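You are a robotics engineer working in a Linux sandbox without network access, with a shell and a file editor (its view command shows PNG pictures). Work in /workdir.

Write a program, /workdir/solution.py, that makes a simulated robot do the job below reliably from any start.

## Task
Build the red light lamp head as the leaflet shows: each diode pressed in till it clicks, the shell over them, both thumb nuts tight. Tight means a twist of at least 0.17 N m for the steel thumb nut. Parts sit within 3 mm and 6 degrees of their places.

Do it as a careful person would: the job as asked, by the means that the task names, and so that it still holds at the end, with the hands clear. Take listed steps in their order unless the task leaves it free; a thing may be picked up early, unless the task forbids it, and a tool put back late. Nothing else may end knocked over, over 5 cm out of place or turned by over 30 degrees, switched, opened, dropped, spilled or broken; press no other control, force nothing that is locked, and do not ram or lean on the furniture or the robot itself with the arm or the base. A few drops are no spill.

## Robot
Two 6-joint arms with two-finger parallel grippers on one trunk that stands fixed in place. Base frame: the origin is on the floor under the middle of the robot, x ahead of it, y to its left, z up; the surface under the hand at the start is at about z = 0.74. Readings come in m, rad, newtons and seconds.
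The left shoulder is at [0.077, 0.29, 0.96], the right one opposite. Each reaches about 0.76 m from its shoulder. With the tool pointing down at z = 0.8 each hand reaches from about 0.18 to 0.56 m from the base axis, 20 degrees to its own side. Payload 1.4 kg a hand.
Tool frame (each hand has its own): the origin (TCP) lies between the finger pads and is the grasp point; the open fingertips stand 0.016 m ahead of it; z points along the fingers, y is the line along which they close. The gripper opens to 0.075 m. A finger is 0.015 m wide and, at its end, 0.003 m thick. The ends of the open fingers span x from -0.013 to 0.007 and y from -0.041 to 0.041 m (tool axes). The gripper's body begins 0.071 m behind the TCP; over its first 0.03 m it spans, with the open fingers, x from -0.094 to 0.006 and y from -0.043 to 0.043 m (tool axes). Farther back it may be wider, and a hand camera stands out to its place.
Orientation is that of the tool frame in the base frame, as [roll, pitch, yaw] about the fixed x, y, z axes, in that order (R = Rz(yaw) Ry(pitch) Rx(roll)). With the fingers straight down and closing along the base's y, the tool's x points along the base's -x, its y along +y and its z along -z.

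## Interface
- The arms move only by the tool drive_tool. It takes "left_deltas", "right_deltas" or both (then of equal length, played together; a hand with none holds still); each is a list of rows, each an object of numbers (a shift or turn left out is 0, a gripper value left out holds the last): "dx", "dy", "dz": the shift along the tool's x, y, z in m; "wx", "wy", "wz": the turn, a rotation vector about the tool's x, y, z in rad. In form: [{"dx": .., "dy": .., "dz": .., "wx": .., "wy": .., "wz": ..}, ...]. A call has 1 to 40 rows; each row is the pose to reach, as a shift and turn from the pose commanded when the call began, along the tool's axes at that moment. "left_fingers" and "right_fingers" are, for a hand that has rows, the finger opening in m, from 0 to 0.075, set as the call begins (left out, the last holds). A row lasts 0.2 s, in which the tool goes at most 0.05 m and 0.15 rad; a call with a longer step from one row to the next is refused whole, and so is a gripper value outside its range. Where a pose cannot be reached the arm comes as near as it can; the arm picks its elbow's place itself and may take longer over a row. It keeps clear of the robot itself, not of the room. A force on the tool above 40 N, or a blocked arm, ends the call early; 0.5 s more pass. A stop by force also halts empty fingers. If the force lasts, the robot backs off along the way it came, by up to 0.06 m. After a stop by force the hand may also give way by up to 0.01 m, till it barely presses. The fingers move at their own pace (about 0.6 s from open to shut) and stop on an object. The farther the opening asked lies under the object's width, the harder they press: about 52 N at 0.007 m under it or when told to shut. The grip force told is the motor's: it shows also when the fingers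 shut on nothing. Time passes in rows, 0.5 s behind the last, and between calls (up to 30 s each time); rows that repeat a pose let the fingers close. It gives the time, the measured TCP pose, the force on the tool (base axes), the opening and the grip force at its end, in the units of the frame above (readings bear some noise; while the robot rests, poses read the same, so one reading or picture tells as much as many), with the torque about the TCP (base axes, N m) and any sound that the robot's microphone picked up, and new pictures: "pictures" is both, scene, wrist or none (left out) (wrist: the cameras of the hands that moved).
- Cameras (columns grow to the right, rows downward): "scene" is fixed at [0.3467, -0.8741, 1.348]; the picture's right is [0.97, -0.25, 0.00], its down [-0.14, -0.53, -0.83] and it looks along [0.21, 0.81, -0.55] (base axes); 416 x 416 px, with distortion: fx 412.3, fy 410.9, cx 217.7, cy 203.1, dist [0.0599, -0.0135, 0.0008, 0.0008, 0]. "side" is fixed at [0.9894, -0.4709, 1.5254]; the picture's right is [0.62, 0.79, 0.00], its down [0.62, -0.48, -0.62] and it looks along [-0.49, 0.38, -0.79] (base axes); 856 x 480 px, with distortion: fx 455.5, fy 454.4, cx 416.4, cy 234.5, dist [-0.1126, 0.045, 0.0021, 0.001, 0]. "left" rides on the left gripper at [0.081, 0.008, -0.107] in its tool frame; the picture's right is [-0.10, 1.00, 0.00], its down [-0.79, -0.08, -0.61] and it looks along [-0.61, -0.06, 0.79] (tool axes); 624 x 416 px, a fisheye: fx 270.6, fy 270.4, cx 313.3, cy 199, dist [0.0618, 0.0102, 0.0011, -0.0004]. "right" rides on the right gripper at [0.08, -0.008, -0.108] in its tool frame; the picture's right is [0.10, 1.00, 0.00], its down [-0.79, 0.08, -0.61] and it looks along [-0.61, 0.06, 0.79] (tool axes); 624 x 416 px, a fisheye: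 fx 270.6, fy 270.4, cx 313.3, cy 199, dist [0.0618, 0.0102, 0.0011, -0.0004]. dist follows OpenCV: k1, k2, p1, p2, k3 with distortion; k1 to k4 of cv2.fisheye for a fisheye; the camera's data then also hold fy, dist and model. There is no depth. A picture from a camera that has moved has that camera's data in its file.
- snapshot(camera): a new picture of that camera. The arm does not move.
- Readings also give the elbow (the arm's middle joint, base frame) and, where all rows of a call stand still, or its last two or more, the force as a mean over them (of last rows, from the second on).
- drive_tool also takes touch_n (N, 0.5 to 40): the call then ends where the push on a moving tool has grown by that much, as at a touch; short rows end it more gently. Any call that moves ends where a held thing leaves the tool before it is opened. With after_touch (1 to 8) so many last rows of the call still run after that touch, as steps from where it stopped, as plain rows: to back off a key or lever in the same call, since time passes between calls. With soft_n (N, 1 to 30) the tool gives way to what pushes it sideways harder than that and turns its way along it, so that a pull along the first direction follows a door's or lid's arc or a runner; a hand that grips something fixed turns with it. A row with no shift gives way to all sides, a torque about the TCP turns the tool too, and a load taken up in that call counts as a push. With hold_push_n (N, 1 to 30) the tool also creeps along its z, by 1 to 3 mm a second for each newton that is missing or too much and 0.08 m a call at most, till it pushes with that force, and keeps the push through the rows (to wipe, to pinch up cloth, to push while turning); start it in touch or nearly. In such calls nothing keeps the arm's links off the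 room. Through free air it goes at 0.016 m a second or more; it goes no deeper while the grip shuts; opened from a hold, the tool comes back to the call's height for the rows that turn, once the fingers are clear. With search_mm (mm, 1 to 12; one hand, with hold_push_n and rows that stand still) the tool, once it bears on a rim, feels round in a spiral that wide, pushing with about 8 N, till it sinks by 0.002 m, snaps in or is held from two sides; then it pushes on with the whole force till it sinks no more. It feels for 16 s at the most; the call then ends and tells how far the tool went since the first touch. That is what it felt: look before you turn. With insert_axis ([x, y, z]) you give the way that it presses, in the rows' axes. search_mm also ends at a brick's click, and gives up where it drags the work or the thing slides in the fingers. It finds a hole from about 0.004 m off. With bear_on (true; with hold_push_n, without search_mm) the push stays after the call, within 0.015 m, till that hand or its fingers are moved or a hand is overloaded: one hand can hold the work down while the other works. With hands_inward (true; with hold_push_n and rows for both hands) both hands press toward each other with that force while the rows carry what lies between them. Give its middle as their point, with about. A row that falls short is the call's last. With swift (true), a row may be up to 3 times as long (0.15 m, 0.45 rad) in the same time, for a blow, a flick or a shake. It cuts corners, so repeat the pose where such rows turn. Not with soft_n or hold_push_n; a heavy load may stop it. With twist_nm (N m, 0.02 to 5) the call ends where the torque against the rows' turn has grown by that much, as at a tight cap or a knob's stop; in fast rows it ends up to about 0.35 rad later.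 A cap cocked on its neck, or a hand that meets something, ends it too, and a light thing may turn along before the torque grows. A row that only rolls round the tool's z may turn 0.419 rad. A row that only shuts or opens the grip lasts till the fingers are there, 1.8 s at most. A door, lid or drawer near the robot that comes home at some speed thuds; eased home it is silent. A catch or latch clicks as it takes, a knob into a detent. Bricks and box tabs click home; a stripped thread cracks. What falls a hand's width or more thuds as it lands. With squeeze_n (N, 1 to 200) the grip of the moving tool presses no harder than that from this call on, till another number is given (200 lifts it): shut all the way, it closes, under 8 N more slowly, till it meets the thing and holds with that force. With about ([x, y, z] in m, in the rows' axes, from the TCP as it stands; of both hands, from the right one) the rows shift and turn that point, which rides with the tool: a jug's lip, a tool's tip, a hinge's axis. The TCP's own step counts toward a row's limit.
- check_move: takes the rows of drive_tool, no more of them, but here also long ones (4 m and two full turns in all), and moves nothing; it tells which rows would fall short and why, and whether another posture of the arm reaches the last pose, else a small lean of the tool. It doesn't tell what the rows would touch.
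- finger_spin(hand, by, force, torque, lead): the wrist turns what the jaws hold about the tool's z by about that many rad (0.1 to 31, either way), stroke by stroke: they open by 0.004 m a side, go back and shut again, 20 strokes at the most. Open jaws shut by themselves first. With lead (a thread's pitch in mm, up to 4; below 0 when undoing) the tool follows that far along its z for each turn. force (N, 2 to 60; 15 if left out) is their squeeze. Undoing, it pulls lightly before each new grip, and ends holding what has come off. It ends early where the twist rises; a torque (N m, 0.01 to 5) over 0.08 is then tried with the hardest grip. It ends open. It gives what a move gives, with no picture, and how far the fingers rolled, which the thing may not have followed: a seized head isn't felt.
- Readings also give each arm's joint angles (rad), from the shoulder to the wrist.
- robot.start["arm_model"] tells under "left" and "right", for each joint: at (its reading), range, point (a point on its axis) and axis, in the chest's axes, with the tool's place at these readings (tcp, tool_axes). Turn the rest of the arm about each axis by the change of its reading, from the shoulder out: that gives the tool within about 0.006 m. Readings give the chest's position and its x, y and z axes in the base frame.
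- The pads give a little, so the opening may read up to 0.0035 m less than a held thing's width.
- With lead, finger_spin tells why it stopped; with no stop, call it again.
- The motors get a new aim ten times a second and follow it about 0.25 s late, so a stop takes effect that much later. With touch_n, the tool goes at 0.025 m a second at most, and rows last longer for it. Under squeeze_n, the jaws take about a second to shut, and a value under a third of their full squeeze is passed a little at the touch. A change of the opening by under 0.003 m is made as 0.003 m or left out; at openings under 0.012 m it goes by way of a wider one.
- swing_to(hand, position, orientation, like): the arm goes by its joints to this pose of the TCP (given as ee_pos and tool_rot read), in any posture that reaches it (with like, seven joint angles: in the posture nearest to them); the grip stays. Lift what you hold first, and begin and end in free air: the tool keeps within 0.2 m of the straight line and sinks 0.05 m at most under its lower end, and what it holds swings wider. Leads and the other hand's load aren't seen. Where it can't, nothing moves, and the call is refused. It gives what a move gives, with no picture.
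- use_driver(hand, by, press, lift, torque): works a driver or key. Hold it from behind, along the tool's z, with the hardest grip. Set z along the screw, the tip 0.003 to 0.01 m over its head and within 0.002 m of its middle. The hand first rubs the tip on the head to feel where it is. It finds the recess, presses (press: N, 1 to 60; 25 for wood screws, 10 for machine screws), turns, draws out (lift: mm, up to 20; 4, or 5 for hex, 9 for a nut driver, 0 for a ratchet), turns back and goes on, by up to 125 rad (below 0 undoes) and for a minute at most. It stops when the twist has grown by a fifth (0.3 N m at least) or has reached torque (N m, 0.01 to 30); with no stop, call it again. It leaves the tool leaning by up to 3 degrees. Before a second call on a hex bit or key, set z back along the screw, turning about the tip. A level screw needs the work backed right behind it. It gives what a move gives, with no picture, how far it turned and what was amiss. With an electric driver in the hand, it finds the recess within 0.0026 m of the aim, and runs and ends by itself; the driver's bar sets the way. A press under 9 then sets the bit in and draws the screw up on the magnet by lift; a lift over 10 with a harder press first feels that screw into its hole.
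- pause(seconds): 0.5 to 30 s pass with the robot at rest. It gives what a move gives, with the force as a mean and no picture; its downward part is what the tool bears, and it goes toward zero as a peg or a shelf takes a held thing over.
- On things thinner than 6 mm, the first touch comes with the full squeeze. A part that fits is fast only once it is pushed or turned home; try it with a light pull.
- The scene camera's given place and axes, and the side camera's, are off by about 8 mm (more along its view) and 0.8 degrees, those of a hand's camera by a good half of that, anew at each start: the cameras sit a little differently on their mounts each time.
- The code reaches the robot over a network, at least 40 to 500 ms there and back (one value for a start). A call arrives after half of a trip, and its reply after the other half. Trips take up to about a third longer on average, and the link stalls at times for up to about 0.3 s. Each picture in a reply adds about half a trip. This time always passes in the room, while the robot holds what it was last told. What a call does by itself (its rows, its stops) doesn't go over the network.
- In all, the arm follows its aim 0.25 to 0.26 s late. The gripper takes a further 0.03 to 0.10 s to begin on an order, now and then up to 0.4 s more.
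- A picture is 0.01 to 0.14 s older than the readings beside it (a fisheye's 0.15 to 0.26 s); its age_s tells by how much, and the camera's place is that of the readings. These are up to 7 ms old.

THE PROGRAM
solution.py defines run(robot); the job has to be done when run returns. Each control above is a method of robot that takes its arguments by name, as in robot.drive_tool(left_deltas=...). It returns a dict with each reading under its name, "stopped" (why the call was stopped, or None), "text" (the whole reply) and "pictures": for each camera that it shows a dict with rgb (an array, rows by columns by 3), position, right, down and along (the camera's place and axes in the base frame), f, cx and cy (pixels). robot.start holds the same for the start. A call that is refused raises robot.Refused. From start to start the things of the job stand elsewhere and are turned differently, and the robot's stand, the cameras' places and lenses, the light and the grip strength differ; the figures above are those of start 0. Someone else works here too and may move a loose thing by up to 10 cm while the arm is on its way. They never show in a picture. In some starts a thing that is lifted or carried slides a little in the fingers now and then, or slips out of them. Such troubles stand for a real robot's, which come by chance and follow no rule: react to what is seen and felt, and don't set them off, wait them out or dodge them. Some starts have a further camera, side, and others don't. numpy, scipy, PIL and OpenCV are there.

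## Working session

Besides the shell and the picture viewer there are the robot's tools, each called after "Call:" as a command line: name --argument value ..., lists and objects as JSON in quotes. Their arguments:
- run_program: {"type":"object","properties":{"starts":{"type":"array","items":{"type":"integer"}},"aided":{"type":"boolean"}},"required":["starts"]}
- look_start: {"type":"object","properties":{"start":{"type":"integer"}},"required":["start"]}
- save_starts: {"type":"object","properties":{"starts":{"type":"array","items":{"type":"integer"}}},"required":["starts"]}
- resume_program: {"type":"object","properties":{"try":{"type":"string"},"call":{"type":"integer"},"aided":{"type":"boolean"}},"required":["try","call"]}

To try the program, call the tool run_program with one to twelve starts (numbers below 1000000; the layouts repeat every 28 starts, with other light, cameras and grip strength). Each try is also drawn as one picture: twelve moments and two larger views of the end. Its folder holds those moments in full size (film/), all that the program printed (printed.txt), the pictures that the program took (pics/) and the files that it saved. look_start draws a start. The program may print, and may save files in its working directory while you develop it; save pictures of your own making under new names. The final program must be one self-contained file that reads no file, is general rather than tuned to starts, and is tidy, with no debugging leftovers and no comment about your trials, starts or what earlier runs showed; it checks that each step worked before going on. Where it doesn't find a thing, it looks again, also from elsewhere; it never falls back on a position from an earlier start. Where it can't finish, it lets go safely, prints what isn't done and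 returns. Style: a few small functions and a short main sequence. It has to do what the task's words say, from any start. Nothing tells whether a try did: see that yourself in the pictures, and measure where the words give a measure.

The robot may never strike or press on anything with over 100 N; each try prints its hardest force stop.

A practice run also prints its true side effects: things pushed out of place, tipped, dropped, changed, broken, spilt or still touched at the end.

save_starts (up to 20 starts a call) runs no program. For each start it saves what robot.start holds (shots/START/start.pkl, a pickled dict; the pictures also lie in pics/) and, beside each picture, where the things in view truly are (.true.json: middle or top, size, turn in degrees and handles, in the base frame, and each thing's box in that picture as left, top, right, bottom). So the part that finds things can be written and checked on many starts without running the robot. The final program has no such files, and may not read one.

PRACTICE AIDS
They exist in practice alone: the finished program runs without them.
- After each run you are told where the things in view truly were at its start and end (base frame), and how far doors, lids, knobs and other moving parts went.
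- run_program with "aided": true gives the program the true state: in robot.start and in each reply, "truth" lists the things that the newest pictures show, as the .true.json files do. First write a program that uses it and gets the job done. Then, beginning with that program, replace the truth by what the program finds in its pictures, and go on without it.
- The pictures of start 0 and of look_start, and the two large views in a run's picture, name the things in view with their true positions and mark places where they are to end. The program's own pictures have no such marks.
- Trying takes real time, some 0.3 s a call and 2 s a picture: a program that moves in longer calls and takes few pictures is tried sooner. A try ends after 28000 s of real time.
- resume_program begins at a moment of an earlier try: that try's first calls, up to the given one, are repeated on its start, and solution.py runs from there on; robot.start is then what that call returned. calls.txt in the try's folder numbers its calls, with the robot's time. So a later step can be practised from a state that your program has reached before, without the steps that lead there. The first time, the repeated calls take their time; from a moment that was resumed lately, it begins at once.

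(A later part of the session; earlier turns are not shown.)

```bash
cd /workdir/dev; cat b.sh; wc -l *.py; cat nuts.py
```

```text
cd /workdir/dev; ./mk.sh geom.py cam.py sinkv.py room.py fit.py diodev.py partsv.py model.py arm.py calib.py handle.py small.py diodes.py shell.py nuts.py $EXTRA $([ -z "$FINAL" ] && echo xlog.py) ${1:-main.py}
     4 a1.py
    15 a10.py
    56 a11.py
    14 a12.py
     7 a13.py
    13 a14.py
    16 a15.py
    27 a16.py
    20 a17.py
    37 a18.py
    13 a19.py
    25 a2.py
    16 a20.py
    33 a3.py
    13 a4.py
    20 a5.py
    27 a6.py
    15 a7.py
    15 a8.py
    27 a9.py
   180 arm.py
    76 calib.py
    88 cam.py
    72 diodes.py
   107 diodev.py
    70 fit.py
    98 geom.py
   171 handle.py
    20 ld.py
    33 main.py
    50 mock.py
   165 model.py
    15 mont.py
   133 nuts.py
   112 partsv.py
    81 room.py
   107 shell.py
    99 sinkv.py
   165 small.py
    20 x1.py
    24 x2.py
    10 x3.py
    23 x4.py
    42 x5.py
    64 xlog.py
    19 xs0.py
  2457 total
from shell import *

# ---------------------------------------------------------------- step 5: the thumb nuts

# A nut drops onto its stud till the thread takes, so far above its seat; it then runs freely for most of that.
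THREAD, PITCH, FREE_RUN = 0.005, 0.0008, 30
NUT_SEAT, NUT_IN_HAND, NUT_OPENING = BOARD_TOP + 2 * SHELL_HALF + NUT_HALF, 0.0155, 2 * NUT_RADIUS + 0.014


def roll_range(arm, sink, p):
    """The first and last heading of the widest clockwise turn that the upright hand can make at a point."""
    headings = arm.outward(p) + np.arange(2.3, -2.3, -0.05)
    blocked = np.flatnonzero(np.r_[True, arm.rate(pose(p, facing(headings)), BODY, 0.015, [sink]) > 0.5, True])
    k = np.diff(blocked).argmax()
    if blocked[k + 1] - blocked[k] < 20:
        raise Stuck('the hand cannot turn a nut where the lamp stands')
    return headings[blocked[k]], headings[blocked[k + 1] - 2]


def heading_near(arm, like):
    """The upright hand's heading, within half a turn of a given one."""
    return like + np.angle(np.exp(1j * (yaw_of(arm.T) + np.pi - like)))


def roll(arm, p, first, last, **options):
    """Turns the upright hand about a point from one heading to another; gives how far it got clockwise."""
    arm.follow(pose(p, facing(np.r_[np.linspace(first, last, int(abs(last - first) / 0.13) + 2)[1:], last])), **options)
    return first - heading_near(arm, (first + last) / 2)


def start_nut(arm, sink, stud):
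    """Drops the upright nut in the hand onto a stud and turns it till the thread takes; tells whether it went on."""
    start = stud * [1, 1, 0] + UP * (NUT_SEAT + THREAD)
    first, last = roll_range(arm, sink, apply(sink.T, start) + UP * NUT_IN_HAND)
    home = hover(arm, sink, start, first)
    if home is None:
        return False
    arm.push(7, search_mm=4)
    say('   dropped', (arm.T - home)[:3, 3] * 1e3, arm.force)  #dbg
    if arm.T[2, 3] - home[2, 3] > 0.004 or not holds(arm):
        arm.rise(0.03)
        return False
    sink.turned = roll(arm, arm.T[:3, 3], first, last, hold_push_n=5)
    say('   first turn %.1f' % sink.turned, (arm.T - home)[:3, 3] * 1e3, arm.force, arm.moment * 100)  #dbg
    release_nut(arm)
    return True


def release_nut(arm):
    arm.push(1.5)
    arm.drive([shifted(arm.aim, UP * 0.002)] * 3, NUT_OPENING)
    arm.held = None


def turn_back(arm, sink, grip):
    """Turns the open hand back above a point of the lamp; gives that point as a picture shows it, and the range of the turn."""
    arm.rise(0.012)
    arm.catch_up()
    for _ in range(4):
        first, last = roll_range(arm, sink, apply(sink.T, grip))
        roll(arm, apply(sink.T, grip) + UP * 0.014, heading_near(arm, (first + last) / 2), first)
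        arm.catch_up()
        S = search_sink(arm.look(), sink, 0.12)
        if S is not None:
            return apply(S, grip), first, last
        say('   no lamp %.2f' % sink.match)  #dbg
        arm.rise(0.03)
        refind_sink(arm, sink)
        first, last = roll_range(arm, sink, apply(sink.T, grip))
        arm.travel(pose(apply(sink.T, grip) + UP * 0.03, facing(first)), fingers=NUT_OPENING)
    return apply(sink.T, grip), first, last


def grip_nut(arm, T):
    """Lowers the open hand to a pose and shuts it; tells whether it holds a nut."""
    arm.follow([pose(np.r_[T[:2, 3], arm.T[2, 3]], T[:3, :3]), shifted(T, UP * 0.012), T, T], pace=0.005)
    arm.settle(T, tries=2)
    arm.grip(0)
    return abs(arm.opening + 0.0012 - 2 * NUT_RADIUS) < 0.003


def dragged(sink, before):
    """Whether the lamp has been turned along with a nut since it stood at a pose."""
    return yaw_of(inv(before) @ sink.T) < -0.08


def twist_home(arm, sink, p, heading, last):
    """Bears down on the gripped nut and turns it by small steps, as long as the lamp is seen to stay put."""
    before = sink.T
    arm.push(27)
    while heading - 0.3 > last:
        turned = roll(arm, np.r_[p[:2], arm.T[2, 3]], heading, heading - 0.3, hold_push_n=27)
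        sink.turned, heading, stopped = sink.turned + turned, heading - turned, arm.reply['stopped']
        seen = resight_sink(arm.look(), sink)
        say('   step %.2f turned %.1f along %.1f match %.2f' % (turned, sink.turned, -np.degrees(yaw_of(inv(before) @ sink.T)), sink.match), (arm.T[:3, 3] - p) * 1e3, arm.force, 'Mz %.2f' % arm.moment[2], 'open %.1f' % (arm.opening * 1e3), truth_of('sink', 'nut', p))  #dbg
        if seen is None or stopped or dragged(sink, before):
            break


def tighten(arm, sink, stud):
    """Turns a started nut stroke by stroke; tells whether it got tight.

    It is tight once it drags the lamp along under the hand's load: that takes about twice the twist asked for.
    """
    loaded, misses = None, 0
    for _ in range(70):
        height = NUT_SEAT + NUT_IN_HAND + max(THREAD - sink.turned * PITCH / (2 * np.pi), 0)
        p, first, last = turn_back(arm, sink, stud * [1, 1, 0] + UP * height)
        say('   regrip t=%.0f match %.2f yaw %.1f' % (arm.reply['clock'], sink.match, np.degrees(yaw_of(sink.T))), p * 1e3, truth_of('sink', 'nut', p))  #dbg
        tight = loaded is not None and dragged(sink, loaded)
        if tight or misses > 2 or sink.turned > 2.5 * FREE_RUN:
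            arm.rise(0.03)
            return tight
        if not grip_nut(arm, pose(p, facing(first))):
            say('   bad grip', arm.opening)  #dbg
            misses += 1
        elif sink.turned < FREE_RUN - 1:
            sink.turned += roll(arm, p, first, max(last, first + sink.turned - FREE_RUN), hold_push_n=4)
            say('   stroke to %.1f' % sink.turned, (arm.T[:3, 3] - p) * 1e3, arm.force, 'Mz %.2f' % arm.moment[2])  #dbg
        else:
            loaded = sink.T
            twist_home(arm, sink, p, first, last)
        release_nut(arm)
    raise Stuck('a nut did not get tight')


def fit_nuts(left, right, sink):
    for stud in STUDS:
        TAG[0] = 'nut%d' % (stud[0] > 0)  #dbg
        draw_sink_near(left, right, sink)
        fit_part(left, right, sink, 'nut', 'steel', lambda arm: start_nut(arm, sink, stud) and tighten(arm, sink, stud))
        sink.add_nut(stud)
        say('DONE nut', 'real %.0f' % (time.time() - T0))  #dbg
```

```bash
cd /workdir/dev; cat arm.py small.py
```

```text
from model import *

# ---------------------------------------------------------------- moving and looking

class Arm:
    """One arm, moved and read in true poses, among the known things."""

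    def __init__(self, robot, side, things):
        self.robot, self.side, self.things, self.model = robot, side, things, ArmModel(robot.start, side)
        self.chain, self.other, self.parked, self.held, self.clicks = self.model.chain, None, False, None, 0
        self.q = self.chain.solve(read_pose(robot.start, side))[0]
        self.note(robot.start)
        self.aim = self.read

    def note(self, reply):
        self.reply, self.read = reply, read_pose(reply, self.side)
        motors = self.chain.solve(self.read)[0]
        self.q = np.clip(self.q, motors - self.model.PLAY, motors + self.model.PLAY)
        self.opening, self.clicks = reply[self.side + '_opening'], self.clicks + ('snap' in reply['text'])
        self.force, self.moment = np.array(reply[self.side + '_ft_force']), np.array(reply[self.side + '_moment'])  #dbg
        trace(self, reply)  #dbg
        return reply

    @property
    def T(self):
        return self.model.tool(self.q)

    def drive(self, aims, fingers=None, pace=0.04, **options):
        """Sends poses in the motors' own terms, with further rows between those that lie far apart."""
        if fingers is not None:
            options[self.side + '_fingers'] = float(np.clip(fingers, 0, OPEN))
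        way = []
        for start, goal in zip([self.aim] + aims, aims):
            step = untwist(inv(start) @ goal)
            n = int(max(norm(step[:3]) / pace, norm(step[3:]) / 0.135)) + 1
            way += [start @ twist(step * k / n) for k in range(1, n + 1)]
        for rows in (way[k:k + 40] for k in range(0, len(way), 40)):
            options[self.side + '_deltas'] = [dict(zip(('dx', 'dy', 'dz', 'wx', 'wy', 'wz'), untwist(inv(self.aim) @ T).tolist())) for T in rows]
            reply, self.aim = self.note(self.robot.drive_tool(**options)), rows[-1]
            if reply['stopped'] or 'hold_push_n' in options:
                self.aim = self.read
                break
        return reply

    def follow(self, poses, **options):
        return self.drive([self.chain.fk(self.model.joints(T)) for T in poses], **options)

    def move(self, T, pace=0.015, **options):
        return self.follow([T, T], pace=pace, **options)

    def push(self, force, **options):
        """Presses downward, and keeps pressing."""
        return self.drive([self.aim] * 7, hold_push_n=force, **options)

    def rise(self, height, **options):
        return self.drive([shifted(self.aim, UP * height)] * 2, pace=0.008, **options)

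    def catch_up(self):
        """In free air, draws what is known of the commanded pose toward the readings; tells whether it was far off."""
        lag = untwist(inv(self.aim) @ self.read)
        far = norm(lag[:3]) > 0.006 or norm(lag[3:]) > 0.02
        self.aim = self.aim @ twist(lag * (1 if far else 0.25))
        return far

    def arch(self, goal):
        """Poses on the way by the joints to a goal, with the shoulder or the elbow lifted enough to pass the things."""
        start, points, s = self.chain.solve(self.aim)[0], hand_points(self.opening), np.linspace(0, 1, 25)
        points = np.r_[points, apply(self.held.grasp, self.held.corners(8))] if self.held else points
        true = lambda q: self.model.tool(np.clip(q, *self.chain.range.T))
        ways = []
        for lift, joint in [(0, 1), *((lift, joint) for lift in (0.05, 0.1, 0.17, 0.27, 0.4) for joint in (1, 2))]:
            way = start + np.outer(s, goal - start) - np.outer(abs(np.sin(np.pi * s)) ** 0.7, np.eye(6)[joint] * lift)
            gaps = clearance(self.things, np.array([true(q) for q in way]), points)
            spare = (gaps - np.minimum(0.024, np.minimum(gaps[0] + 0.08 * s, gaps[-1] + 0.08 * (1 - s)))).min()
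            ways.append((-spare, len(ways), way))
            if spare > -0.002:
                break
        if min(ways)[0] > 0.008: say('   tight way', min(ways)[:2])  #dbg
        return np.clip(min(ways)[2], *self.chain.range.T)

    def travel(self, T, **options):
        """Goes to a pose in free air, with the other arm out of the way."""
        self.other.park()
        self.parked = False
        self.swing(T, **options)

    def park(self):
        if not self.parked:
            self.swing(pose([0.22, 0.43 * self.chain.sign, 0.95], facing(0)))
            self.parked = True

    def swing(self, T, **options):
        """Goes to a pose in an arch, and once more if the arm ends elsewhere."""
        self.catch_up()
        for _ in range(2):
            way = self.arch(self.model.joints(T))
            poses = [self.chain.fk(q) for q in way]
            steps = np.array([untwist(inv(a) @ b) for a, b in zip(poses, poses[1:])])
            rows = np.r_[0, np.cumsum(np.maximum(norm(steps[:, :3]) / 0.03, norm(steps[:, 3:]) / 0.12) + 0.01)]
            at = np.r_[np.linspace(0, rows[-1], int(rows[-1]) + 2)[1:], rows[-1]]
            self.drive([self.chain.fk(q) for q in np.transpose([np.interp(at, rows, q) for q in way.T])], **options)
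            if self.reply['stopped']:
                self.rise(0.05)
            elif not self.catch_up():
                break
            say('   travel missed', (self.T[:3, 3] - T[:3, 3]) * 1e3, T[:3, 3] * 1e3, np.degrees(way[-1]))  #dbg

    def settle(self, T, within=0.0007, tries=5):
        """Works off what the joints' friction leaves of the way to T."""
        for _ in range(tries):
            miss = T[:3, 3] - self.T[:3, 3]
            if norm(miss) < within:
                break
            self.drive([shifted(self.aim, 0.5 * np.clip(miss, -0.004, 0.004))])

    def grip(self, opening, **options):
        return self.drive([self.aim] * 3, opening, **options)

    def look(self):
        reply = self.robot.snapshot(camera=self.side)
        view = View(reply['pictures'][self.side])
        view.q, view.T = self.q, self.T @ self.model.mount()
        view.hide(apply(inv(self.model.mount()), P) for P in hand_outlines(self.opening))
        trace_view(view, reply, self)  #dbg
        return view

    def outward(self, P):
        """The heading from the shoulder to points."""
        return np.arctan2(P[..., 1] - self.chain.base[1], P[..., 0] - self.chain.base[0])

    def rate(self, poses, points, wanted, without=()):
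        """A cost of each pose, for nearness to the joints' limits and for less than the wanted clearance."""
        room, cost = self.model.room(poses), np.full(len(poses), np.inf)
        reached = room > 0.03
        gaps = clearance([t for t in self.things if t not in without], poses[reached], points, wanted)
        cost[reached] = np.where(gaps > wanted / 8, 4 * (1 - gaps / wanted) ** 2, np.inf)
        return cost + 4 * np.maximum(0.25 - room, 0) + 40 * self.model.doubt(poses)

    def choose(self, poses, cost, further):
        """The index of the pose that costs least, or None; further rates some of them, given by their indices."""
        cost = cost + 0.12 * abs(self.chain.solve(poses)[0] - self.q).max(-1) + np.random.uniform(0, 0.1, len(poses))
        order = np.argsort(np.where(self.model.room(poses) > 0.03, cost, np.inf))
        best = np.inf, -1
        for some in (order[k:k + 300] for k in range(0, len(order), 300)):
            if cost[some[0]] >= best[0]:
                break
            best = min(best, *zip(cost[some] + further(some), some))
        self.cost = best[0]  #dbg
        return best[1] if np.isfinite(best[0]) else None

    def look_at(self, points, earlier=(), near=0.15):
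        """A picture that adds as much as may be to what the earlier ones show of the points, from about so near."""
        points, count = np.reshape(points, (-1, 3)), 2500
        heading, tilt, x, z = np.random.uniform([-np.pi, -0.5, -0.5, 0.85], [np.pi, 0.75, -0.1, 1.6], (count, 4)).T
        R, eye = facing(heading, tilt), self.model.mount()[:3, 3]
        sight = eye + unit(np.stack([x - 0.15, 0 * x, 1 + 0 * x], -1)) * (z * near)[:, None]
        poses = pose(points[np.random.randint(len(points), size=count)] - np.einsum('nij,nj->ni', R, sight), R)
        cameras, lens = poses @ self.model.mount(), self.model.lens
        lens.hide(apply(inv(self.model.mount()), P) for P in hand_outlines(OPEN + 0.002) + hand_outlines(OPEN - 0.025))
        away = cameras[:, None, :3, 3] - points
        gain = lens.shows(lens.lens(apply(inv(cameras), points))) * worth(away, near)
        for view in earlier:
            alike = np.clip(np.sum(unit(away) * unit(view.eye - points), -1), 0.5, 1)
            gain *= 1 - view.shows(view.pixels(points)) * np.sqrt(worth(view.eye - points, near)) * 0.95 * alike
        k = self.choose(poses, 4 - 4 * gain.sum(1) / (gain.sum(1).max() + 1e-9), lambda k: self.rate(poses[k], hand_points(OPEN), 0.03))
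        if k is None:
            raise Stuck('the hand finds no place to look from')
        self.travel(poses[k], fingers=OPEN)
        return self.look()

    def survey(self, points, count, near):
        views = []
        for _ in range(count):
            views.append(self.look_at(points, views, near))
        return views


def worth(away, near):
    """How good a look at a point is from a camera that lies so far away from it."""
    return np.minimum(near / norm(away), 1) ** 1.5 * np.clip((unit(away)[..., 2] - 0.4) * 4, 0, 1)
from handle import *

# ---------------------------------------------------------------- bringing a diode or a nut upright into an upright hand

# The hand's tilts at which it can stand a thing on the table.
STANDING = rad([-41, 53])


def round_grasps(middle, side, tilts):
    """Ways to hold a round thing across its side (from, to along its axis): its pose in the hand, the tilt, a cost."""
    tilt, x, z = grid(rad(tilts), np.arange(-6, 7, 3) * MM, np.arange(9, 18.1, 1.5) * MM)
    grasps = pose(np.stack([x, 0 * x, z], -1), facing(0 * tilt, tilt).swapaxes(1, 2)) @ pose(-UP * middle)
    x_on, _, z_on = apply(grasps, np.outer(np.linspace(*side, 14), UP)).transpose(2, 0, 1)
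    inside = np.min([TIP - z_on, FINGER_BACK - x_on, (x_on - FINGER[0, 1] + 0.91 * (TIP - z_on)) * 0.74], 0)
    contact = np.clip(inside / MM / 4 + 0.55, 0, 1).sum(1)
    cost = 8 / (contact + 0.5) + np.where((tilt > STANDING[0]) & (tilt < STANDING[1]), 1.5 * (tilt != 0) + 0.5 * abs(tilt), 6 + 0.5 * abs(np.cos(tilt)))
    usable = (contact > 1) & ((tilt != 0) | ((x == 0) & (abs(z - 0.014) < 0.0025)))
    return grasps[usable], tilt[usable], cost[usable]


def grasps_of(kind):
    """Poses of a diode or nut in the hand, with the hand's tilt at which it is upright, a cost, and the width held."""
    if kind == 'nut':
        ways = round_grasps(0, (-NUT_HALF, NUT_HALF), np.arange(-30, 51, 5))
        return *ways, np.full(len(ways[0]), 2 * NUT_RADIUS)
    grasps, tilt, cost = round_grasps(HEAD_MIDDLE, (-0.005, 0.008), np.r_[-120:-55:10, -48:-35:2, -30:41:10, 44:55:3, 60:121:10])
    ends = np.array([pose([x * MM, 0, z * MM], rot([s * np.pi / 2, 0, 0])) for x in (-2, 0, 2) for z in (11, 13) for s in (-1, 1)])
    ones = np.ones(len(ends))
    return np.r_[grasps, ends], np.r_[tilt, ones * np.pi], np.r_[cost, ones * 9], np.r_[2 * RADIUS + 0 * tilt, ones * 2 * HALF_LENGTH]


def plan_grasp(arm, thing):
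    """Notes the best way to take a diode or nut, and gives the opening to approach it with, or None."""
    grasps, tilt, cost, width = grasps_of(thing.kind)
    k, spin, slack = grid(np.arange(len(grasps)), rad(np.arange(0, 360, 15)), (0.008, 0.014))
    spun = thing.T @ pose(R=turn(spin))
    poses = spun @ inv(grasps[k])
    cost = cost[k] + 0.6 * (slack < 0.01) + 0.5 * abs(poses[:, 2, 1]) + np.random.uniform(0, max(thing.tries, 0), len(grasps))[k]
    cost[(poses[:, 2, 2] > -0.55) | (apply(poses, BODY)[..., 2].min(1) < TABLE + 0.001)] = np.inf

    def further(some):
        extra, others = np.zeros(len(some)), [t for t in arm.things if t is not thing]
        for held, wide in set(zip(width[k[some]], slack[some])):
            these = (width[k[some]] == held) & (slack[some] == wide)
            points = np.r_[hand_points(held + wide), finger_points(held)[:80]]
            blocked = clearance(others, shifted(poses[some[these]], UP * 0.012), points, 0.003) < 0.001
            extra[these] = np.where(blocked, np.inf, arm.rate(poses[some[these]], points, 0.003, [thing]))
        return extra

    best = arm.choose(poses, cost, further)
    if best is not None:
        say('   plan', arm.side, 'lean %.0f' % np.degrees(tilt[k[best]]), 'at', grasps[k[best]][:3, 3] * 1e3, 'w', width[k[best]], slack[best], 'tilt %.0f roll %.0f' % (np.degrees(np.arcsin(-poses[best][2, 0])), np.degrees(np.arcsin(poses[best][2, 1]))), 'cost %.1f of %.1f' % (cost[best], arm.cost))  #dbg
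        thing.T, thing.grasp, thing.tilt, thing.width = spun[best], grasps[k[best]], tilt[k[best]], width[k[best]]
        return thing.width + slack[best]


def inspect(arm, thing):
    """Looks closely at a diode or nut and its neighbours; gives it as it is found now, or None."""
    p, trays = thing.at, [t for t in of_kind(arm.things, 'tray', 'dish') if t.distance(thing.at[None]) < 0.03]
    views = arm.survey(p + circle(5, 0.012), 3 if trays and thing.kind == 'diode' else 2, 0.15)
    for tray in trays:
        match, T, _ = fit_outline(views, PARTS[tray.kind], tray.T, ON_TABLE, (5, 3, 2))
        tray.T = T if match > 0.3 else tray.T
    near = lambda t: t.kind == thing.kind and norm((t.at - p)[:2]) < 0.045
    found = [t for t in (find_diodes if thing.kind == 'diode' else find_nuts)(views, p[:2], (0.07, 0.07), arm.things) if near(t)]
    arm.things[:] = [t for t in arm.things if not near(t) and not any(t.kind == f.kind and norm(t.at - f.at) < 0.012 for f in found)] + found
    again = min((t for t in found if t.colour == thing.colour), key=lambda t: norm(t.at - p), default=None)
    if again:
        again.tries = thing.tries
        check(views[-1], again)  #dbg
    return again


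def stage(arm):
    """Stands the held diode or nut on the free table, or else lays it there so that it can be taken at a slant."""
    thing, sign = arm.held, arm.chain.sign
    x, y, heading, option = grid(np.arange(0.24, 0.47, 0.02), np.arange(0, 0.41, 0.02) * sign, rad(np.arange(-180, 180, 15)), range(4))
    spots, room = on_table(x, y, heading), np.concatenate([circle(12, 0.04, 0.012), circle(6, 0.02, 0.012)])
    cost = 3 * np.hypot(x - 0.31, y + 0.06 - 0.14 * sign)
    if STANDING[0] < thing.tilt < STANDING[1]:
        lean = -0.02 * option * np.sign(thing.tilt)
        places = spots @ pose(-UP * thing.corners()[:, 2].min(), rot(np.outer(lean, [0, -1, 0])))
        then = pose(spots[:, :3, 3] + UP * 0.027, facing(arm.outward(spots[:, :3, 3])))
        cost += 20 * abs(lean)
    else:
        places = spots @ pose(UP * RADIUS, rot([0, -np.pi / 2, 0]) @ turn(option * np.pi / 2))
        then = spots @ pose([-0.012, 0, 0.022], facing(0, rad(49)))
    poses, points = places @ inv(thing.grasp), hand_points(thing.width + 0.016)
    cost[poses[:, 2, 2] > -0.55] = np.inf
    further = lambda k: arm.rate(shifted(poses[k], UP * MM), points, 0.005) + arm.rate(then[k], points, 0.005) \
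        + np.where(clearance(arm.things, spots[k], room) < 0.011, 10, 0) + 6 * np.maximum(0.45 - arm.model.room(then[k]), 0)
    k = arm.choose(poses, cost, further)
    if k is None:
        raise Stuck('no free place was found for a %s' % thing.kind)
    say('   stage at', spots[k][:2, 3] * 1e3, 'heading %.0f option %d cost %.1f' % (np.degrees(heading[k]), option[k], arm.cost))  #dbg
    thing.tries = -2
    return set_down(arm, poses[k])


def fetch(hand, sink, kind, colour):
    """Gives the arm that holds a diode or nut upright in its upright hand, by way of the table where that is needed."""
    lost, missed = False, []
    loose = lambda: [t for t in of_kind(hand.things, kind) if t.colour == colour]
    for _ in range(20):
        if lost or min((t.tries for t in loose()), default=9) > 2:
            survey(hand, sink)
        sought = min(loose(), key=lambda t: 0.15 * t.tries + norm(t.at - sink.at) + 0.3 * sum(norm(t.at - p) < 0.015 for p in missed), default=None)
        if not sought:
            continue
        arm = nearer_arm(hand, sought.at, 0.12)
        thing = inspect(arm, sought)
        if not thing:
            say('   not found', sought.at * 1e3)  #dbg
            missed.append(sought.at)
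            lost = len(missed) % 3 == 0
            continue
        ready = thing.T[2, 2] > 0.999 and (thing.tries < 0 or norm(thing.at - sink.at) < 0.2)
        opening, thing.tries = plan_grasp(arm, thing), max(thing.tries, 0) + 1

        def sighted(view):
            match, T = align(view, head_parts(colour) if kind == 'diode' else PARTS[kind], thing.T)
            return T if match > 0.35 else None

        if not opening: say('   no plan')  #dbg
        if not opening or not take(arm, thing, opening, 200, sighted):
            lost = thing not in arm.things
        elif ready and thing.tilt == 0:
            return arm
        else:
            lost = not stage(arm)
    raise Stuck('no %s %s could be taken' % (colour, kind))


def hover(arm, sink, point, heading):
    """Brings the held thing's middle, or else the fingertips, to just above a point of the sink.

    Gives the hand's pose for that point, or None if the sink is not there or the thing was lost.
    """
    held = holds(arm)
    end = arm.held.grasp[:3, 3] if held else UP * TIP
    at = lambda S, height: pose(apply(S, point) + UP * height - facing(heading) @ end, facing(heading))
    arm.travel(at(sink.T, 0.038))
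    if holds(arm) != held:
        return None
    arm.move(at(sink.T, 0.024))
    S = resight_sink(arm.look(), sink)
    if S is None or holds(arm) != held:
        say('   no sink %.2f' % sink.match if S is None else '   lost')  #dbg
        return None
    arm.move(at(S, 0.012), pace=0.005)
    arm.settle(at(S, 0.012), 0.0005, 3)
    if held: check_hover(arm, sink, point, at(S, 0.012))  #dbg
    return at(S, 0) if holds(arm) == held else None


def fit_part(left, right, sink, kind, colour, put):
    """Fetches a diode or nut till put, which is given the arm that holds it, has fitted it."""
    for _ in range(6):
        arm = fetch(left if kind == 'diode' else right, sink, kind, colour)
        if put(arm):
            return
        if not (holds(arm) and stage(arm)):
            survey(arm, sink)
        draw_sink_near(left, right, sink)
    raise Stuck('a %s %s could not be put in its place' % (colour, kind))
```

```bash
cd /workdir/dev; cat handle.py diodes.py main.py xlog.py
```

```text
from calib import *
from partsv import *

# ---------------------------------------------------------------- taking and setting down

def holds(arm):
    """Whether the fingers still close on the held thing; if not, the hand counts as empty."""
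    if arm.held and abs(arm.opening + 0.0012 - arm.held.width) > 0.003:
        say('   LOST', arm.held.kind, arm.opening)  #dbg
        arm.held = None
    return bool(arm.held)


def let_go(arm, opening):
    arm.grip(opening)
    arm.held = None
    arm.rise(0.035)


def take(arm, thing, opening, squeeze, sighted):
    """Takes a thing by its planned grasp, and tells whether it came along; sighted gives its pose anew from a last picture."""
    arm.travel(shifted(thing.T @ inv(thing.grasp), UP * 0.028), fingers=opening)
    seen = sighted(arm.look())
    if seen is None:
        say('   not there')  #dbg
        return False
    goal = seen @ inv(thing.grasp)
    arm.move(shifted(goal, UP * 0.018))
    arm.settle(shifted(goal, UP * 0.018), 0.001, 3)
    if not arm.move(goal, pace=0.004, touch_n=5)['stopped']:
        arm.settle(goal, tries=3)
    say('   take: seen shift', (seen - thing.T)[:3, 3] * 1e3, 'miss', untwist(inv(goal) @ arm.T) * [1e3, 1e3, 1e3, 57, 57, 57], 'F', arm.force)  #dbg
    if arm.T[2, 3] - goal[2, 3] < 0.003:
        arm.held, thing.grasp = thing, pose((inv(arm.T) @ seen)[:3, 3] * [1, 0, 1], thing.grasp[:3, :3])
        arm.grip(0, squeeze_n=squeeze)
    if not holds(arm):
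        let_go(arm, opening)
        return False
    arm.things.remove(thing)
    arm.rise(0.03)
    return holds(arm)


def set_down(arm, goal):
    """Lowers the held thing till it rests, with the hand at about the goal, and lets go; tells whether it was still held."""
    thing = arm.held
    arm.travel(shifted(goal, UP * 0.02))
    if not holds(arm):
        return False
    arm.move(shifted(goal, UP * 0.006), pace=0.008)
    arm.move(shifted(goal, UP * -0.008), pace=0.0015, touch_n=2)
    say('   down: miss', untwist(inv(goal) @ arm.T) * [1e3, 1e3, 1e3, 57, 57, 57], 'dz %.1f' % ((arm.T - goal)[2, 3] * 1e3), 'F', arm.force)  #dbg
    thing.T = arm.T @ thing.grasp
    arm.things.append(thing)
    let_go(arm, thing.width + 0.016)
    return True


# ---------------------------------------------------------------- step 2: look round, and draw the sink near to both hands

def nearer_arm(arm, p, favour):
    """Of the calibrated arms the one that stands nearer to a point; this one wins unless it is farther by the favour."""
    return min(arm, arm.other, key=lambda a: norm((p - a.chain.base)[:2]) - favour * (a is arm) + (not a.model.sightings))


def resight_sink(view, sink):
    """Brings the sink's place up to date, and gives its pose just as this view shows it, or None."""
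    empty = [k for k in range(len(SOCKETS)) if k not in sink.filled]
    found = empty and track_sink(view, sink.T, empty, (0.01, 0.01, 0.002, 0.004, 0.004, 0.05), 0)
    match, T = (1, found[0]) if found else track(view, sink.parts, sink.T)
    sink.match = match  #dbg
    if match > 0.48:
        sink.T = on_table(*T[:2, 3], yaw_of(T))
        return pose(T[:3, 3], sink.T[:3, :3])


def search_sink(view, sink, reach):
    """Like resight_sink, for a sink that may have moved by so much."""
    seen, known = resight_sink(view, sink), sink.T
    if seen is None:
        feature, z = (white, BOARD_TOP + 2 * SHELL_HALF) if sink.covered else (green, BOARD_TOP)
        sink.T = nearer_twin(find_rectangle([view], feature, BOARD_HALF, z, sink.at[:2], (reach, reach))[1], known)
        seen = resight_sink(view, sink)
        sink.T = known if seen is None else sink.T
    return seen


def refind_sink(arm, sink):
    """Looks for the sink where it was and round about, till it shows."""
    views = []
    for k in range(6):
        views.append(arm.look_at(sink.at + circle(12, 0.05 + 0.02 * k, BOARD_TOP), views, 0.2 + 0.015 * k))
        if search_sink(views[-1], sink, 0.15) is not None:
            return True
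        say('   sink not seen %.2f' % sink.match)  #dbg
    raise Stuck('the heat sink was lost from sight')


def survey(arm, sink, alone=False):
    """Looks over the whole table with both hands, or over its middle with this one alone, and finds all loose things anew."""
    views, things = [], arm.things
    for hand in [arm] if alone else [arm, arm.other]:
        across = np.arange(-0.3, 0.21, 0.04) if alone else np.arange(0, 0.47, 0.04) * hand.chain.sign - 0.09
        views += hand.survey(np.stack(grid(np.arange(0.22, 0.66, 0.04), across, [TABLE + 0.01]), -1), 6, 0.25)
    if all(resight_sink(view, sink) is None for view in sorted(views, key=lambda view: norm(view.eye - sink.at))[:4]):
        refind_sink(nearer_arm(hand, sink.at, 0.1), sink)
    things[:] = [sink] + (find_tray(views, 'tray', (0.5, 0.1)) or of_kind(things, 'tray')) + (find_tray(views, 'dish', (0.5, -0.33)) or of_kind(things, 'dish'))
    things += [] if sink.covered else find_shell(views)
    things += find_nuts(views, (0.42, -0.09), (0.25, 0.48), things)
    things += find_diodes(views, (0.42, -0.09), (0.25, 0.48), things) if len(sink.filled) < len(SOCKETS) else []
    say('survey t=%.0f' % hand.reply['clock'], [(d.colour[0], *(d.at * 1e3).round().astype(int).tolist(), round(float(d.match), 2)) for d in of_kind(things, 'diode')])  #dbg


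def long_grasps(top, depths):
    """Poses in the hand of the sink or the shell, held across its width so deep under its top, and a cost for each."""
    side, tilt, depth, along = grid((0, np.pi), rad(np.arange(-10, 41, 5)), depths, (-0.012, -0.006, 0, 0.006, 0.012))
    R = facing(side, tilt)
    return inv(pose(np.stack([along, 0 * along, top - depth], -1) - R @ [0, 0, TIP], R)), abs(tilt) + 40 * abs(along)


def bench_cost(left, right, places):
    """A cost for how well both hands work on the sink at these places."""
    cost = 8 * norm(places[:, :2, 3] - [0.32, -0.06]) + np.sin(yaw_of(places) - rad(40)) ** 2
    for arm, points in ((left, SOCKETS[[0, 1, 6, 7]]), (right, STUDS)):
        for p in apply(places, points + UP * 0.02).swapaxes(0, 1):
            cost += 5 * np.maximum(0.45 - arm.model.room(pose(p, facing(arm.outward(p)))), 0) + 30 * np.maximum(BEAM_X + 0.085 - p[:, 0], 0)
    return cost


def free_places(things, half):
    """Places on the near part of the table for a flat thing of this half size, and a cost for what lies close by."""
    places = on_table(*grid(np.arange(0.26, 0.43, 0.02), np.arange(-0.3, 0.1, 0.02), rad(np.arange(-180, 180, 10))))
    gaps = clearance([Thing(t.kind, shifted(t.T, UP * 0.03)) for t in things], places, plane(pose(), 0.038, half, 0.014).reshape(-1, 3))
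    return places[gaps > 0.008], 3 * (1 - gaps[gaps > 0.008] / 0.03) ** 2


def draw_sink_near(left, right, sink):
    """Carries the sink to the bench, where both hands reach it from above."""
    for _ in range(6):
        refind_sink(nearer_arm(right, sink.at, 0.1), sink)
        places, cost = free_places([t for t in right.things if t is not sink], BOARD_HALF)
        cost += bench_cost(left, right, places)
        if bench_cost(left, right, sink.T[None]) < cost.min() + 0.5:
            say('bench', sink.at * 1e3, np.degrees(yaw_of(sink.T)), cost.min())  #dbg
            return
        arm = nearer_arm(right, sink.at, 0.03)
        good, (grasps, awkward) = np.argsort(cost)[:150], long_grasps(BOARD_TOP, (0.013, 0.018))
        poses = sink.T @ inv(grasps)
        onward = lambda k: [min(cost[good] - cost.min() + arm.rate(places[good] @ inv(g), hand_points(OPEN)[::5], 0.004, [sink])) for g in grasps[k]]
        k = arm.choose(poses, awkward, lambda k: arm.rate(poses[k], hand_points(OPEN), 0.005) + onward(k))
        sink.grasp, sink.width = None if k is None else grasps[k], 2 * BOARD_HALF[1]
        if k is not None and take(arm, sink, OPEN, 35, lambda view: resight_sink(view, sink)):
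            poses = places @ inv(sink.grasp)
            k = arm.choose(poses, cost, lambda k: arm.rate(poses[k], hand_points(OPEN), 0.004))
            set_down(arm, shifted(arm.T, -UP * 0.025) if k is None else poses[k])
            sink.T = on_table(*(arm.T @ sink.grasp)[:2, 3], yaw_of(arm.T @ sink.grasp))
        arm.things += [sink] * (sink not in arm.things)
    raise Stuck('the heat sink could not be drawn near')


def prepare(robot, left, right, sink):
    """Calibrates the arms, draws the sink near and finds the parts."""
    TAG[0] = 'cal'  #dbg
    calibrate_arms((left, right), sink, lambda: spot_sink(robot, (left, right), sink))
    TAG[0] = 'sink'  #dbg
    survey(nearer_arm(right, sink.at, 0.03), sink, alone=True)
    draw_sink_near(left, right, sink)
    TAG[0] = 'recal'  #dbg
    calibrate_arms((right, left), sink, lambda: refind_sink(nearer_arm(right, sink.at, 0.1), sink))
    TAG[0] = 'survey'  #dbg
    survey(left, sink)
from small import *

# ---------------------------------------------------------------- step 3: the diodes

# The leaflet's pattern: the sockets of each colour, in the order in which they are filled.
PATTERN = {'red': (0, 3, 4, 7), 'black': (1, 2, 5, 6)}


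def work_heading(arm, sink, socket):
    """The heading in which the upright hand best reaches a socket between the seated diodes."""
    turns = rad(np.arange(0, 360, 15))
    poses = pose(apply(sink.T, SEATS[socket]) + UP * 0.015, facing(yaw_of(sink.T) + turns))
    cost = 0.5 * abs(np.cos(turns)) + 4 * np.maximum(0.6 - arm.model.room(poses), 0)
    k = arm.choose(poses, cost, lambda k: arm.rate(poses[k], BODY, 0.02) + arm.rate(poses[k], finger_points(0.024), 0.003))
    if k is None:
        raise Stuck('the hand cannot reach a socket where the heat sink stands')
    return yaw_of(sink.T) + turns[k]


def press_home(arm, sink, socket, colour):
    """Presses with the shut fingertips on a diode that has not clicked, if it shows in its socket; tells whether it is home."""
    views, clicks = arm.survey(apply(sink.T, SEATS[socket]) + circle(5, 0.012), 2, 0.15), arm.clicks
    search_sink(views[-1], sink, 0.12)
    seat = apply(sink.T, SEATS[socket])
    match, T = fit_diode(views, seat + UP * HEAD_MIDDLE, colour, True)
    say('   no click: match %.2f' % match, (T[:3, 3] - seat) * 1e3, T[:3, 2] * 57, truth_of('sink', 'diode', seat))  #dbg
    if match < 0.45 or norm(T[:2, 3] - seat[:2]) > 0.004 or T[2, 2] < 0.9:
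        return False
    arm.grip(0)
    for _ in range(3):
        home = hover(arm, sink, SEATS[socket] + UP * HALF_LENGTH, work_heading(arm, sink, socket))
        if home is None:
            refind_sink(arm, sink)
            arm.grip(0)
            continue
        arm.push(30)
        above = arm.T[2, 3] - home[2, 3]
        say('   poked', (arm.T - home)[:3, 3] * 1e3, 'F', arm.force)  #dbg
        arm.push(1.5)
        arm.rise(0.03)
        if arm.clicks > clicks or above < 0:
            return True
    raise Stuck('a %s diode did not click' % colour)


def press_in(arm, sink, socket):
    """Presses the upright diode in the hand into a socket; tells whether it went in."""
    colour, clicks = arm.held.colour, arm.clicks
    home = hover(arm, sink, SEATS[socket], work_heading(arm, sink, socket))
    if home is None:
        return False
    arm.push(28, search_mm=4)
    say('   pressed', (arm.T - home)[:3, 3] * 1e3, 'F', arm.force)  #dbg
    on_rim = arm.T[2, 3] - home[2, 3] > 0.004
    if arm.clicks == clicks:
        arm.push(30)
        say('   pressed again', (arm.T - home)[:3, 3] * 1e3, 'F', arm.force)  #dbg
    arm.push(1.5)
    if arm.clicks == clicks and on_rim:
        arm.rise(0.03)
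        return False
    let_go(arm, 0.024)
    return arm.clicks > clicks or press_home(arm, sink, socket, colour)


def fit_diodes(left, right, sink):
    for colour, sockets in PATTERN.items():
        for socket in sockets:
            TAG[0] = 'd%d' % socket  #dbg
            fit_part(left, right, sink, 'diode', colour, lambda arm: press_in(arm, sink, socket))
            sink.add_diode(socket, colour)
            say('DONE', socket, 'real %.0f' % (time.time() - T0))  #dbg
from nuts import *

# ---------------------------------------------------------------- the job

def withdraw(arm):
    """Lowers whatever the hand still holds till it rests, lets go, and takes the hand clear."""
    if holds(arm):
        arm.move(shifted(arm.T, UP * (TABLE + TIP - arm.T[2, 3])), pace=0.004, touch_n=3)
        let_go(arm, arm.held.width + 0.016)
    if not arm.parked:
        arm.rise(0.03)
        arm.park()


def run(robot):
    np.random.seed(0)
    sink = Sink()
    things = [sink]
    left, right = Arm(robot, 'left', things), Arm(robot, 'right', things)
    left.other, right.other = right, left
    try:
        prepare(robot, left, right, sink)
        fit_diodes(left, right, sink)
        keep(left, right, sink, 'diodes')  #dbg
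        fit_the_shell(left, right, sink)
        keep(left, right, sink, 'shell')  #dbg
        fit_nuts(left, right, sink)
    except (Stuck, robot.Refused) as reason:
        print('Not done: %s. Still to fit: %d diodes, %d shell, %d nuts.' % (reason, len(SOCKETS) - len(sink.filled), not sink.covered, len(STUDS) - sink.tight))
    finally:  #dbg
        dump(S=sink.T, models=(left.model.x, right.model.x), kept=KEPT)  #dbg
    withdraw(left)
    withdraw(right)
import pickle, time
np.set_printoptions(precision=1, suppress=True, linewidth=200)
LOG, VIEWS, TAG, T0 = [], [], [''], time.time()


def say(*a):
    print(*a, file=open('notes.txt', 'a'))


def trace(arm, r):
    LOG.append(dict(side=arm.side, tag=TAG[0], aim=getattr(arm, 'aim', None), T=arm.T, q=arm.q, force=arm.force, opening=arm.opening, clock=r['clock'], moment=arm.moment))
    extra = [l for l in r['text'].split('\n') if not l.startswith(('left_', 'right_', 'chest', 'clock', 'taken')) and 'joints allow' not in l]
    extra = [l for l in extra if 'as much as was asked' not in l and not l.startswith('stops so far')]
    if extra: say('   [t=%.1f %s]' % (r['clock'], TAG[0]), [l.split('; the commanded')[0] for l in extra])


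def trace_view(view, r, arm):
    view.truth, view.tag, view.n, view.tool, view.q, view.side, view.opening = r.get('truth'), TAG[0], len(VIEWS), arm.T, arm.q, arm.side, arm.opening
    view.clock, view.mount = LOG[-1]['clock'], arm.model.mount()
    view.image = cv2.imencode('.png', view.rgb.astype(np.uint8))[1]
    kept = View.__new__(View)
    kept.__dict__.update(view.__dict__, rgb=None, free=None)
    VIEWS.append(kept)


def dump(**kw):
    V = [v.__dict__ for v in VIEWS]
    pickle.dump((LOG, V, kw), open('log.pkl', 'wb'))


def nearest_truth(view, name, p):
    ts = [t for t in (view.truth or []) if t['name'].endswith(name)]
    return min(ts, key=lambda t: norm(np.array(t['centre']) - p)) if ts else None


def check(view, d):
    t = nearest_truth(view, d.kind, d.at)
    say('%s t=%.0f v%d %s' % (TAG[0], view.clock, view.n, d.colour), d.at * 1e3, 'tilt %.0f az %.0f m %.2f tries %d' % (np.degrees(np.arccos(d.T[2, 2])), np.degrees(np.arctan2(d.T[1, 2], d.T[0, 2])), getattr(d, 'match', 0), d.tries), t and ('true', ((d.at - t['centre']) * 1e3).round(1).tolist(), t['tilt']) or '')


def check_hover(arm, sink, point, goal):
    out = ['   hover miss', untwist(inv(goal) @ arm.T) * [1e3, 1e3, 1e3, 57, 57, 57]]
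    if VIEWS[-1].truth:
        v = arm.look(); t, s = nearest_truth(v, arm.held.kind, arm.T[:3, 3]), nearest_truth(v, 'sink', sink.at)
        if t and s: out += ['true offset', (t['centre'] - apply(nearer_twin(on_table(*s['centre'][:2], rad(s['yaw'])), sink.T), point)) * 1e3, t['tilt']]
    say(*out)


def truth_of(a, b, p):
    return [(t['centre'], t['yaw'], t['tilt']) for t in (nearest_truth(VIEWS[-1], a, p), nearest_truth(VIEWS[-1], b, p)) if t]


def check_shell(arm):
    if VIEWS[-1].truth:
        arm.look(); say('   over', truth_of('sink', 'shell', arm.T[:3, 3]))


KEPT = {}


def keep(left, right, sink, name):
    KEPT[name] = dict(clock=max(left.reply['clock'], right.reply['clock']), sink=sink.T.tolist(), filled=list(sink.filled), covered=sink.covered,
                      things=[(t.kind, t.T.tolist(), t.colour) for t in left.things if t is not sink],
                      arms=[dict(x=a.model.x.tolist(), aim=a.aim.tolist(), q=a.q.tolist(), parked=a.parked) for a in (left, right)])
```

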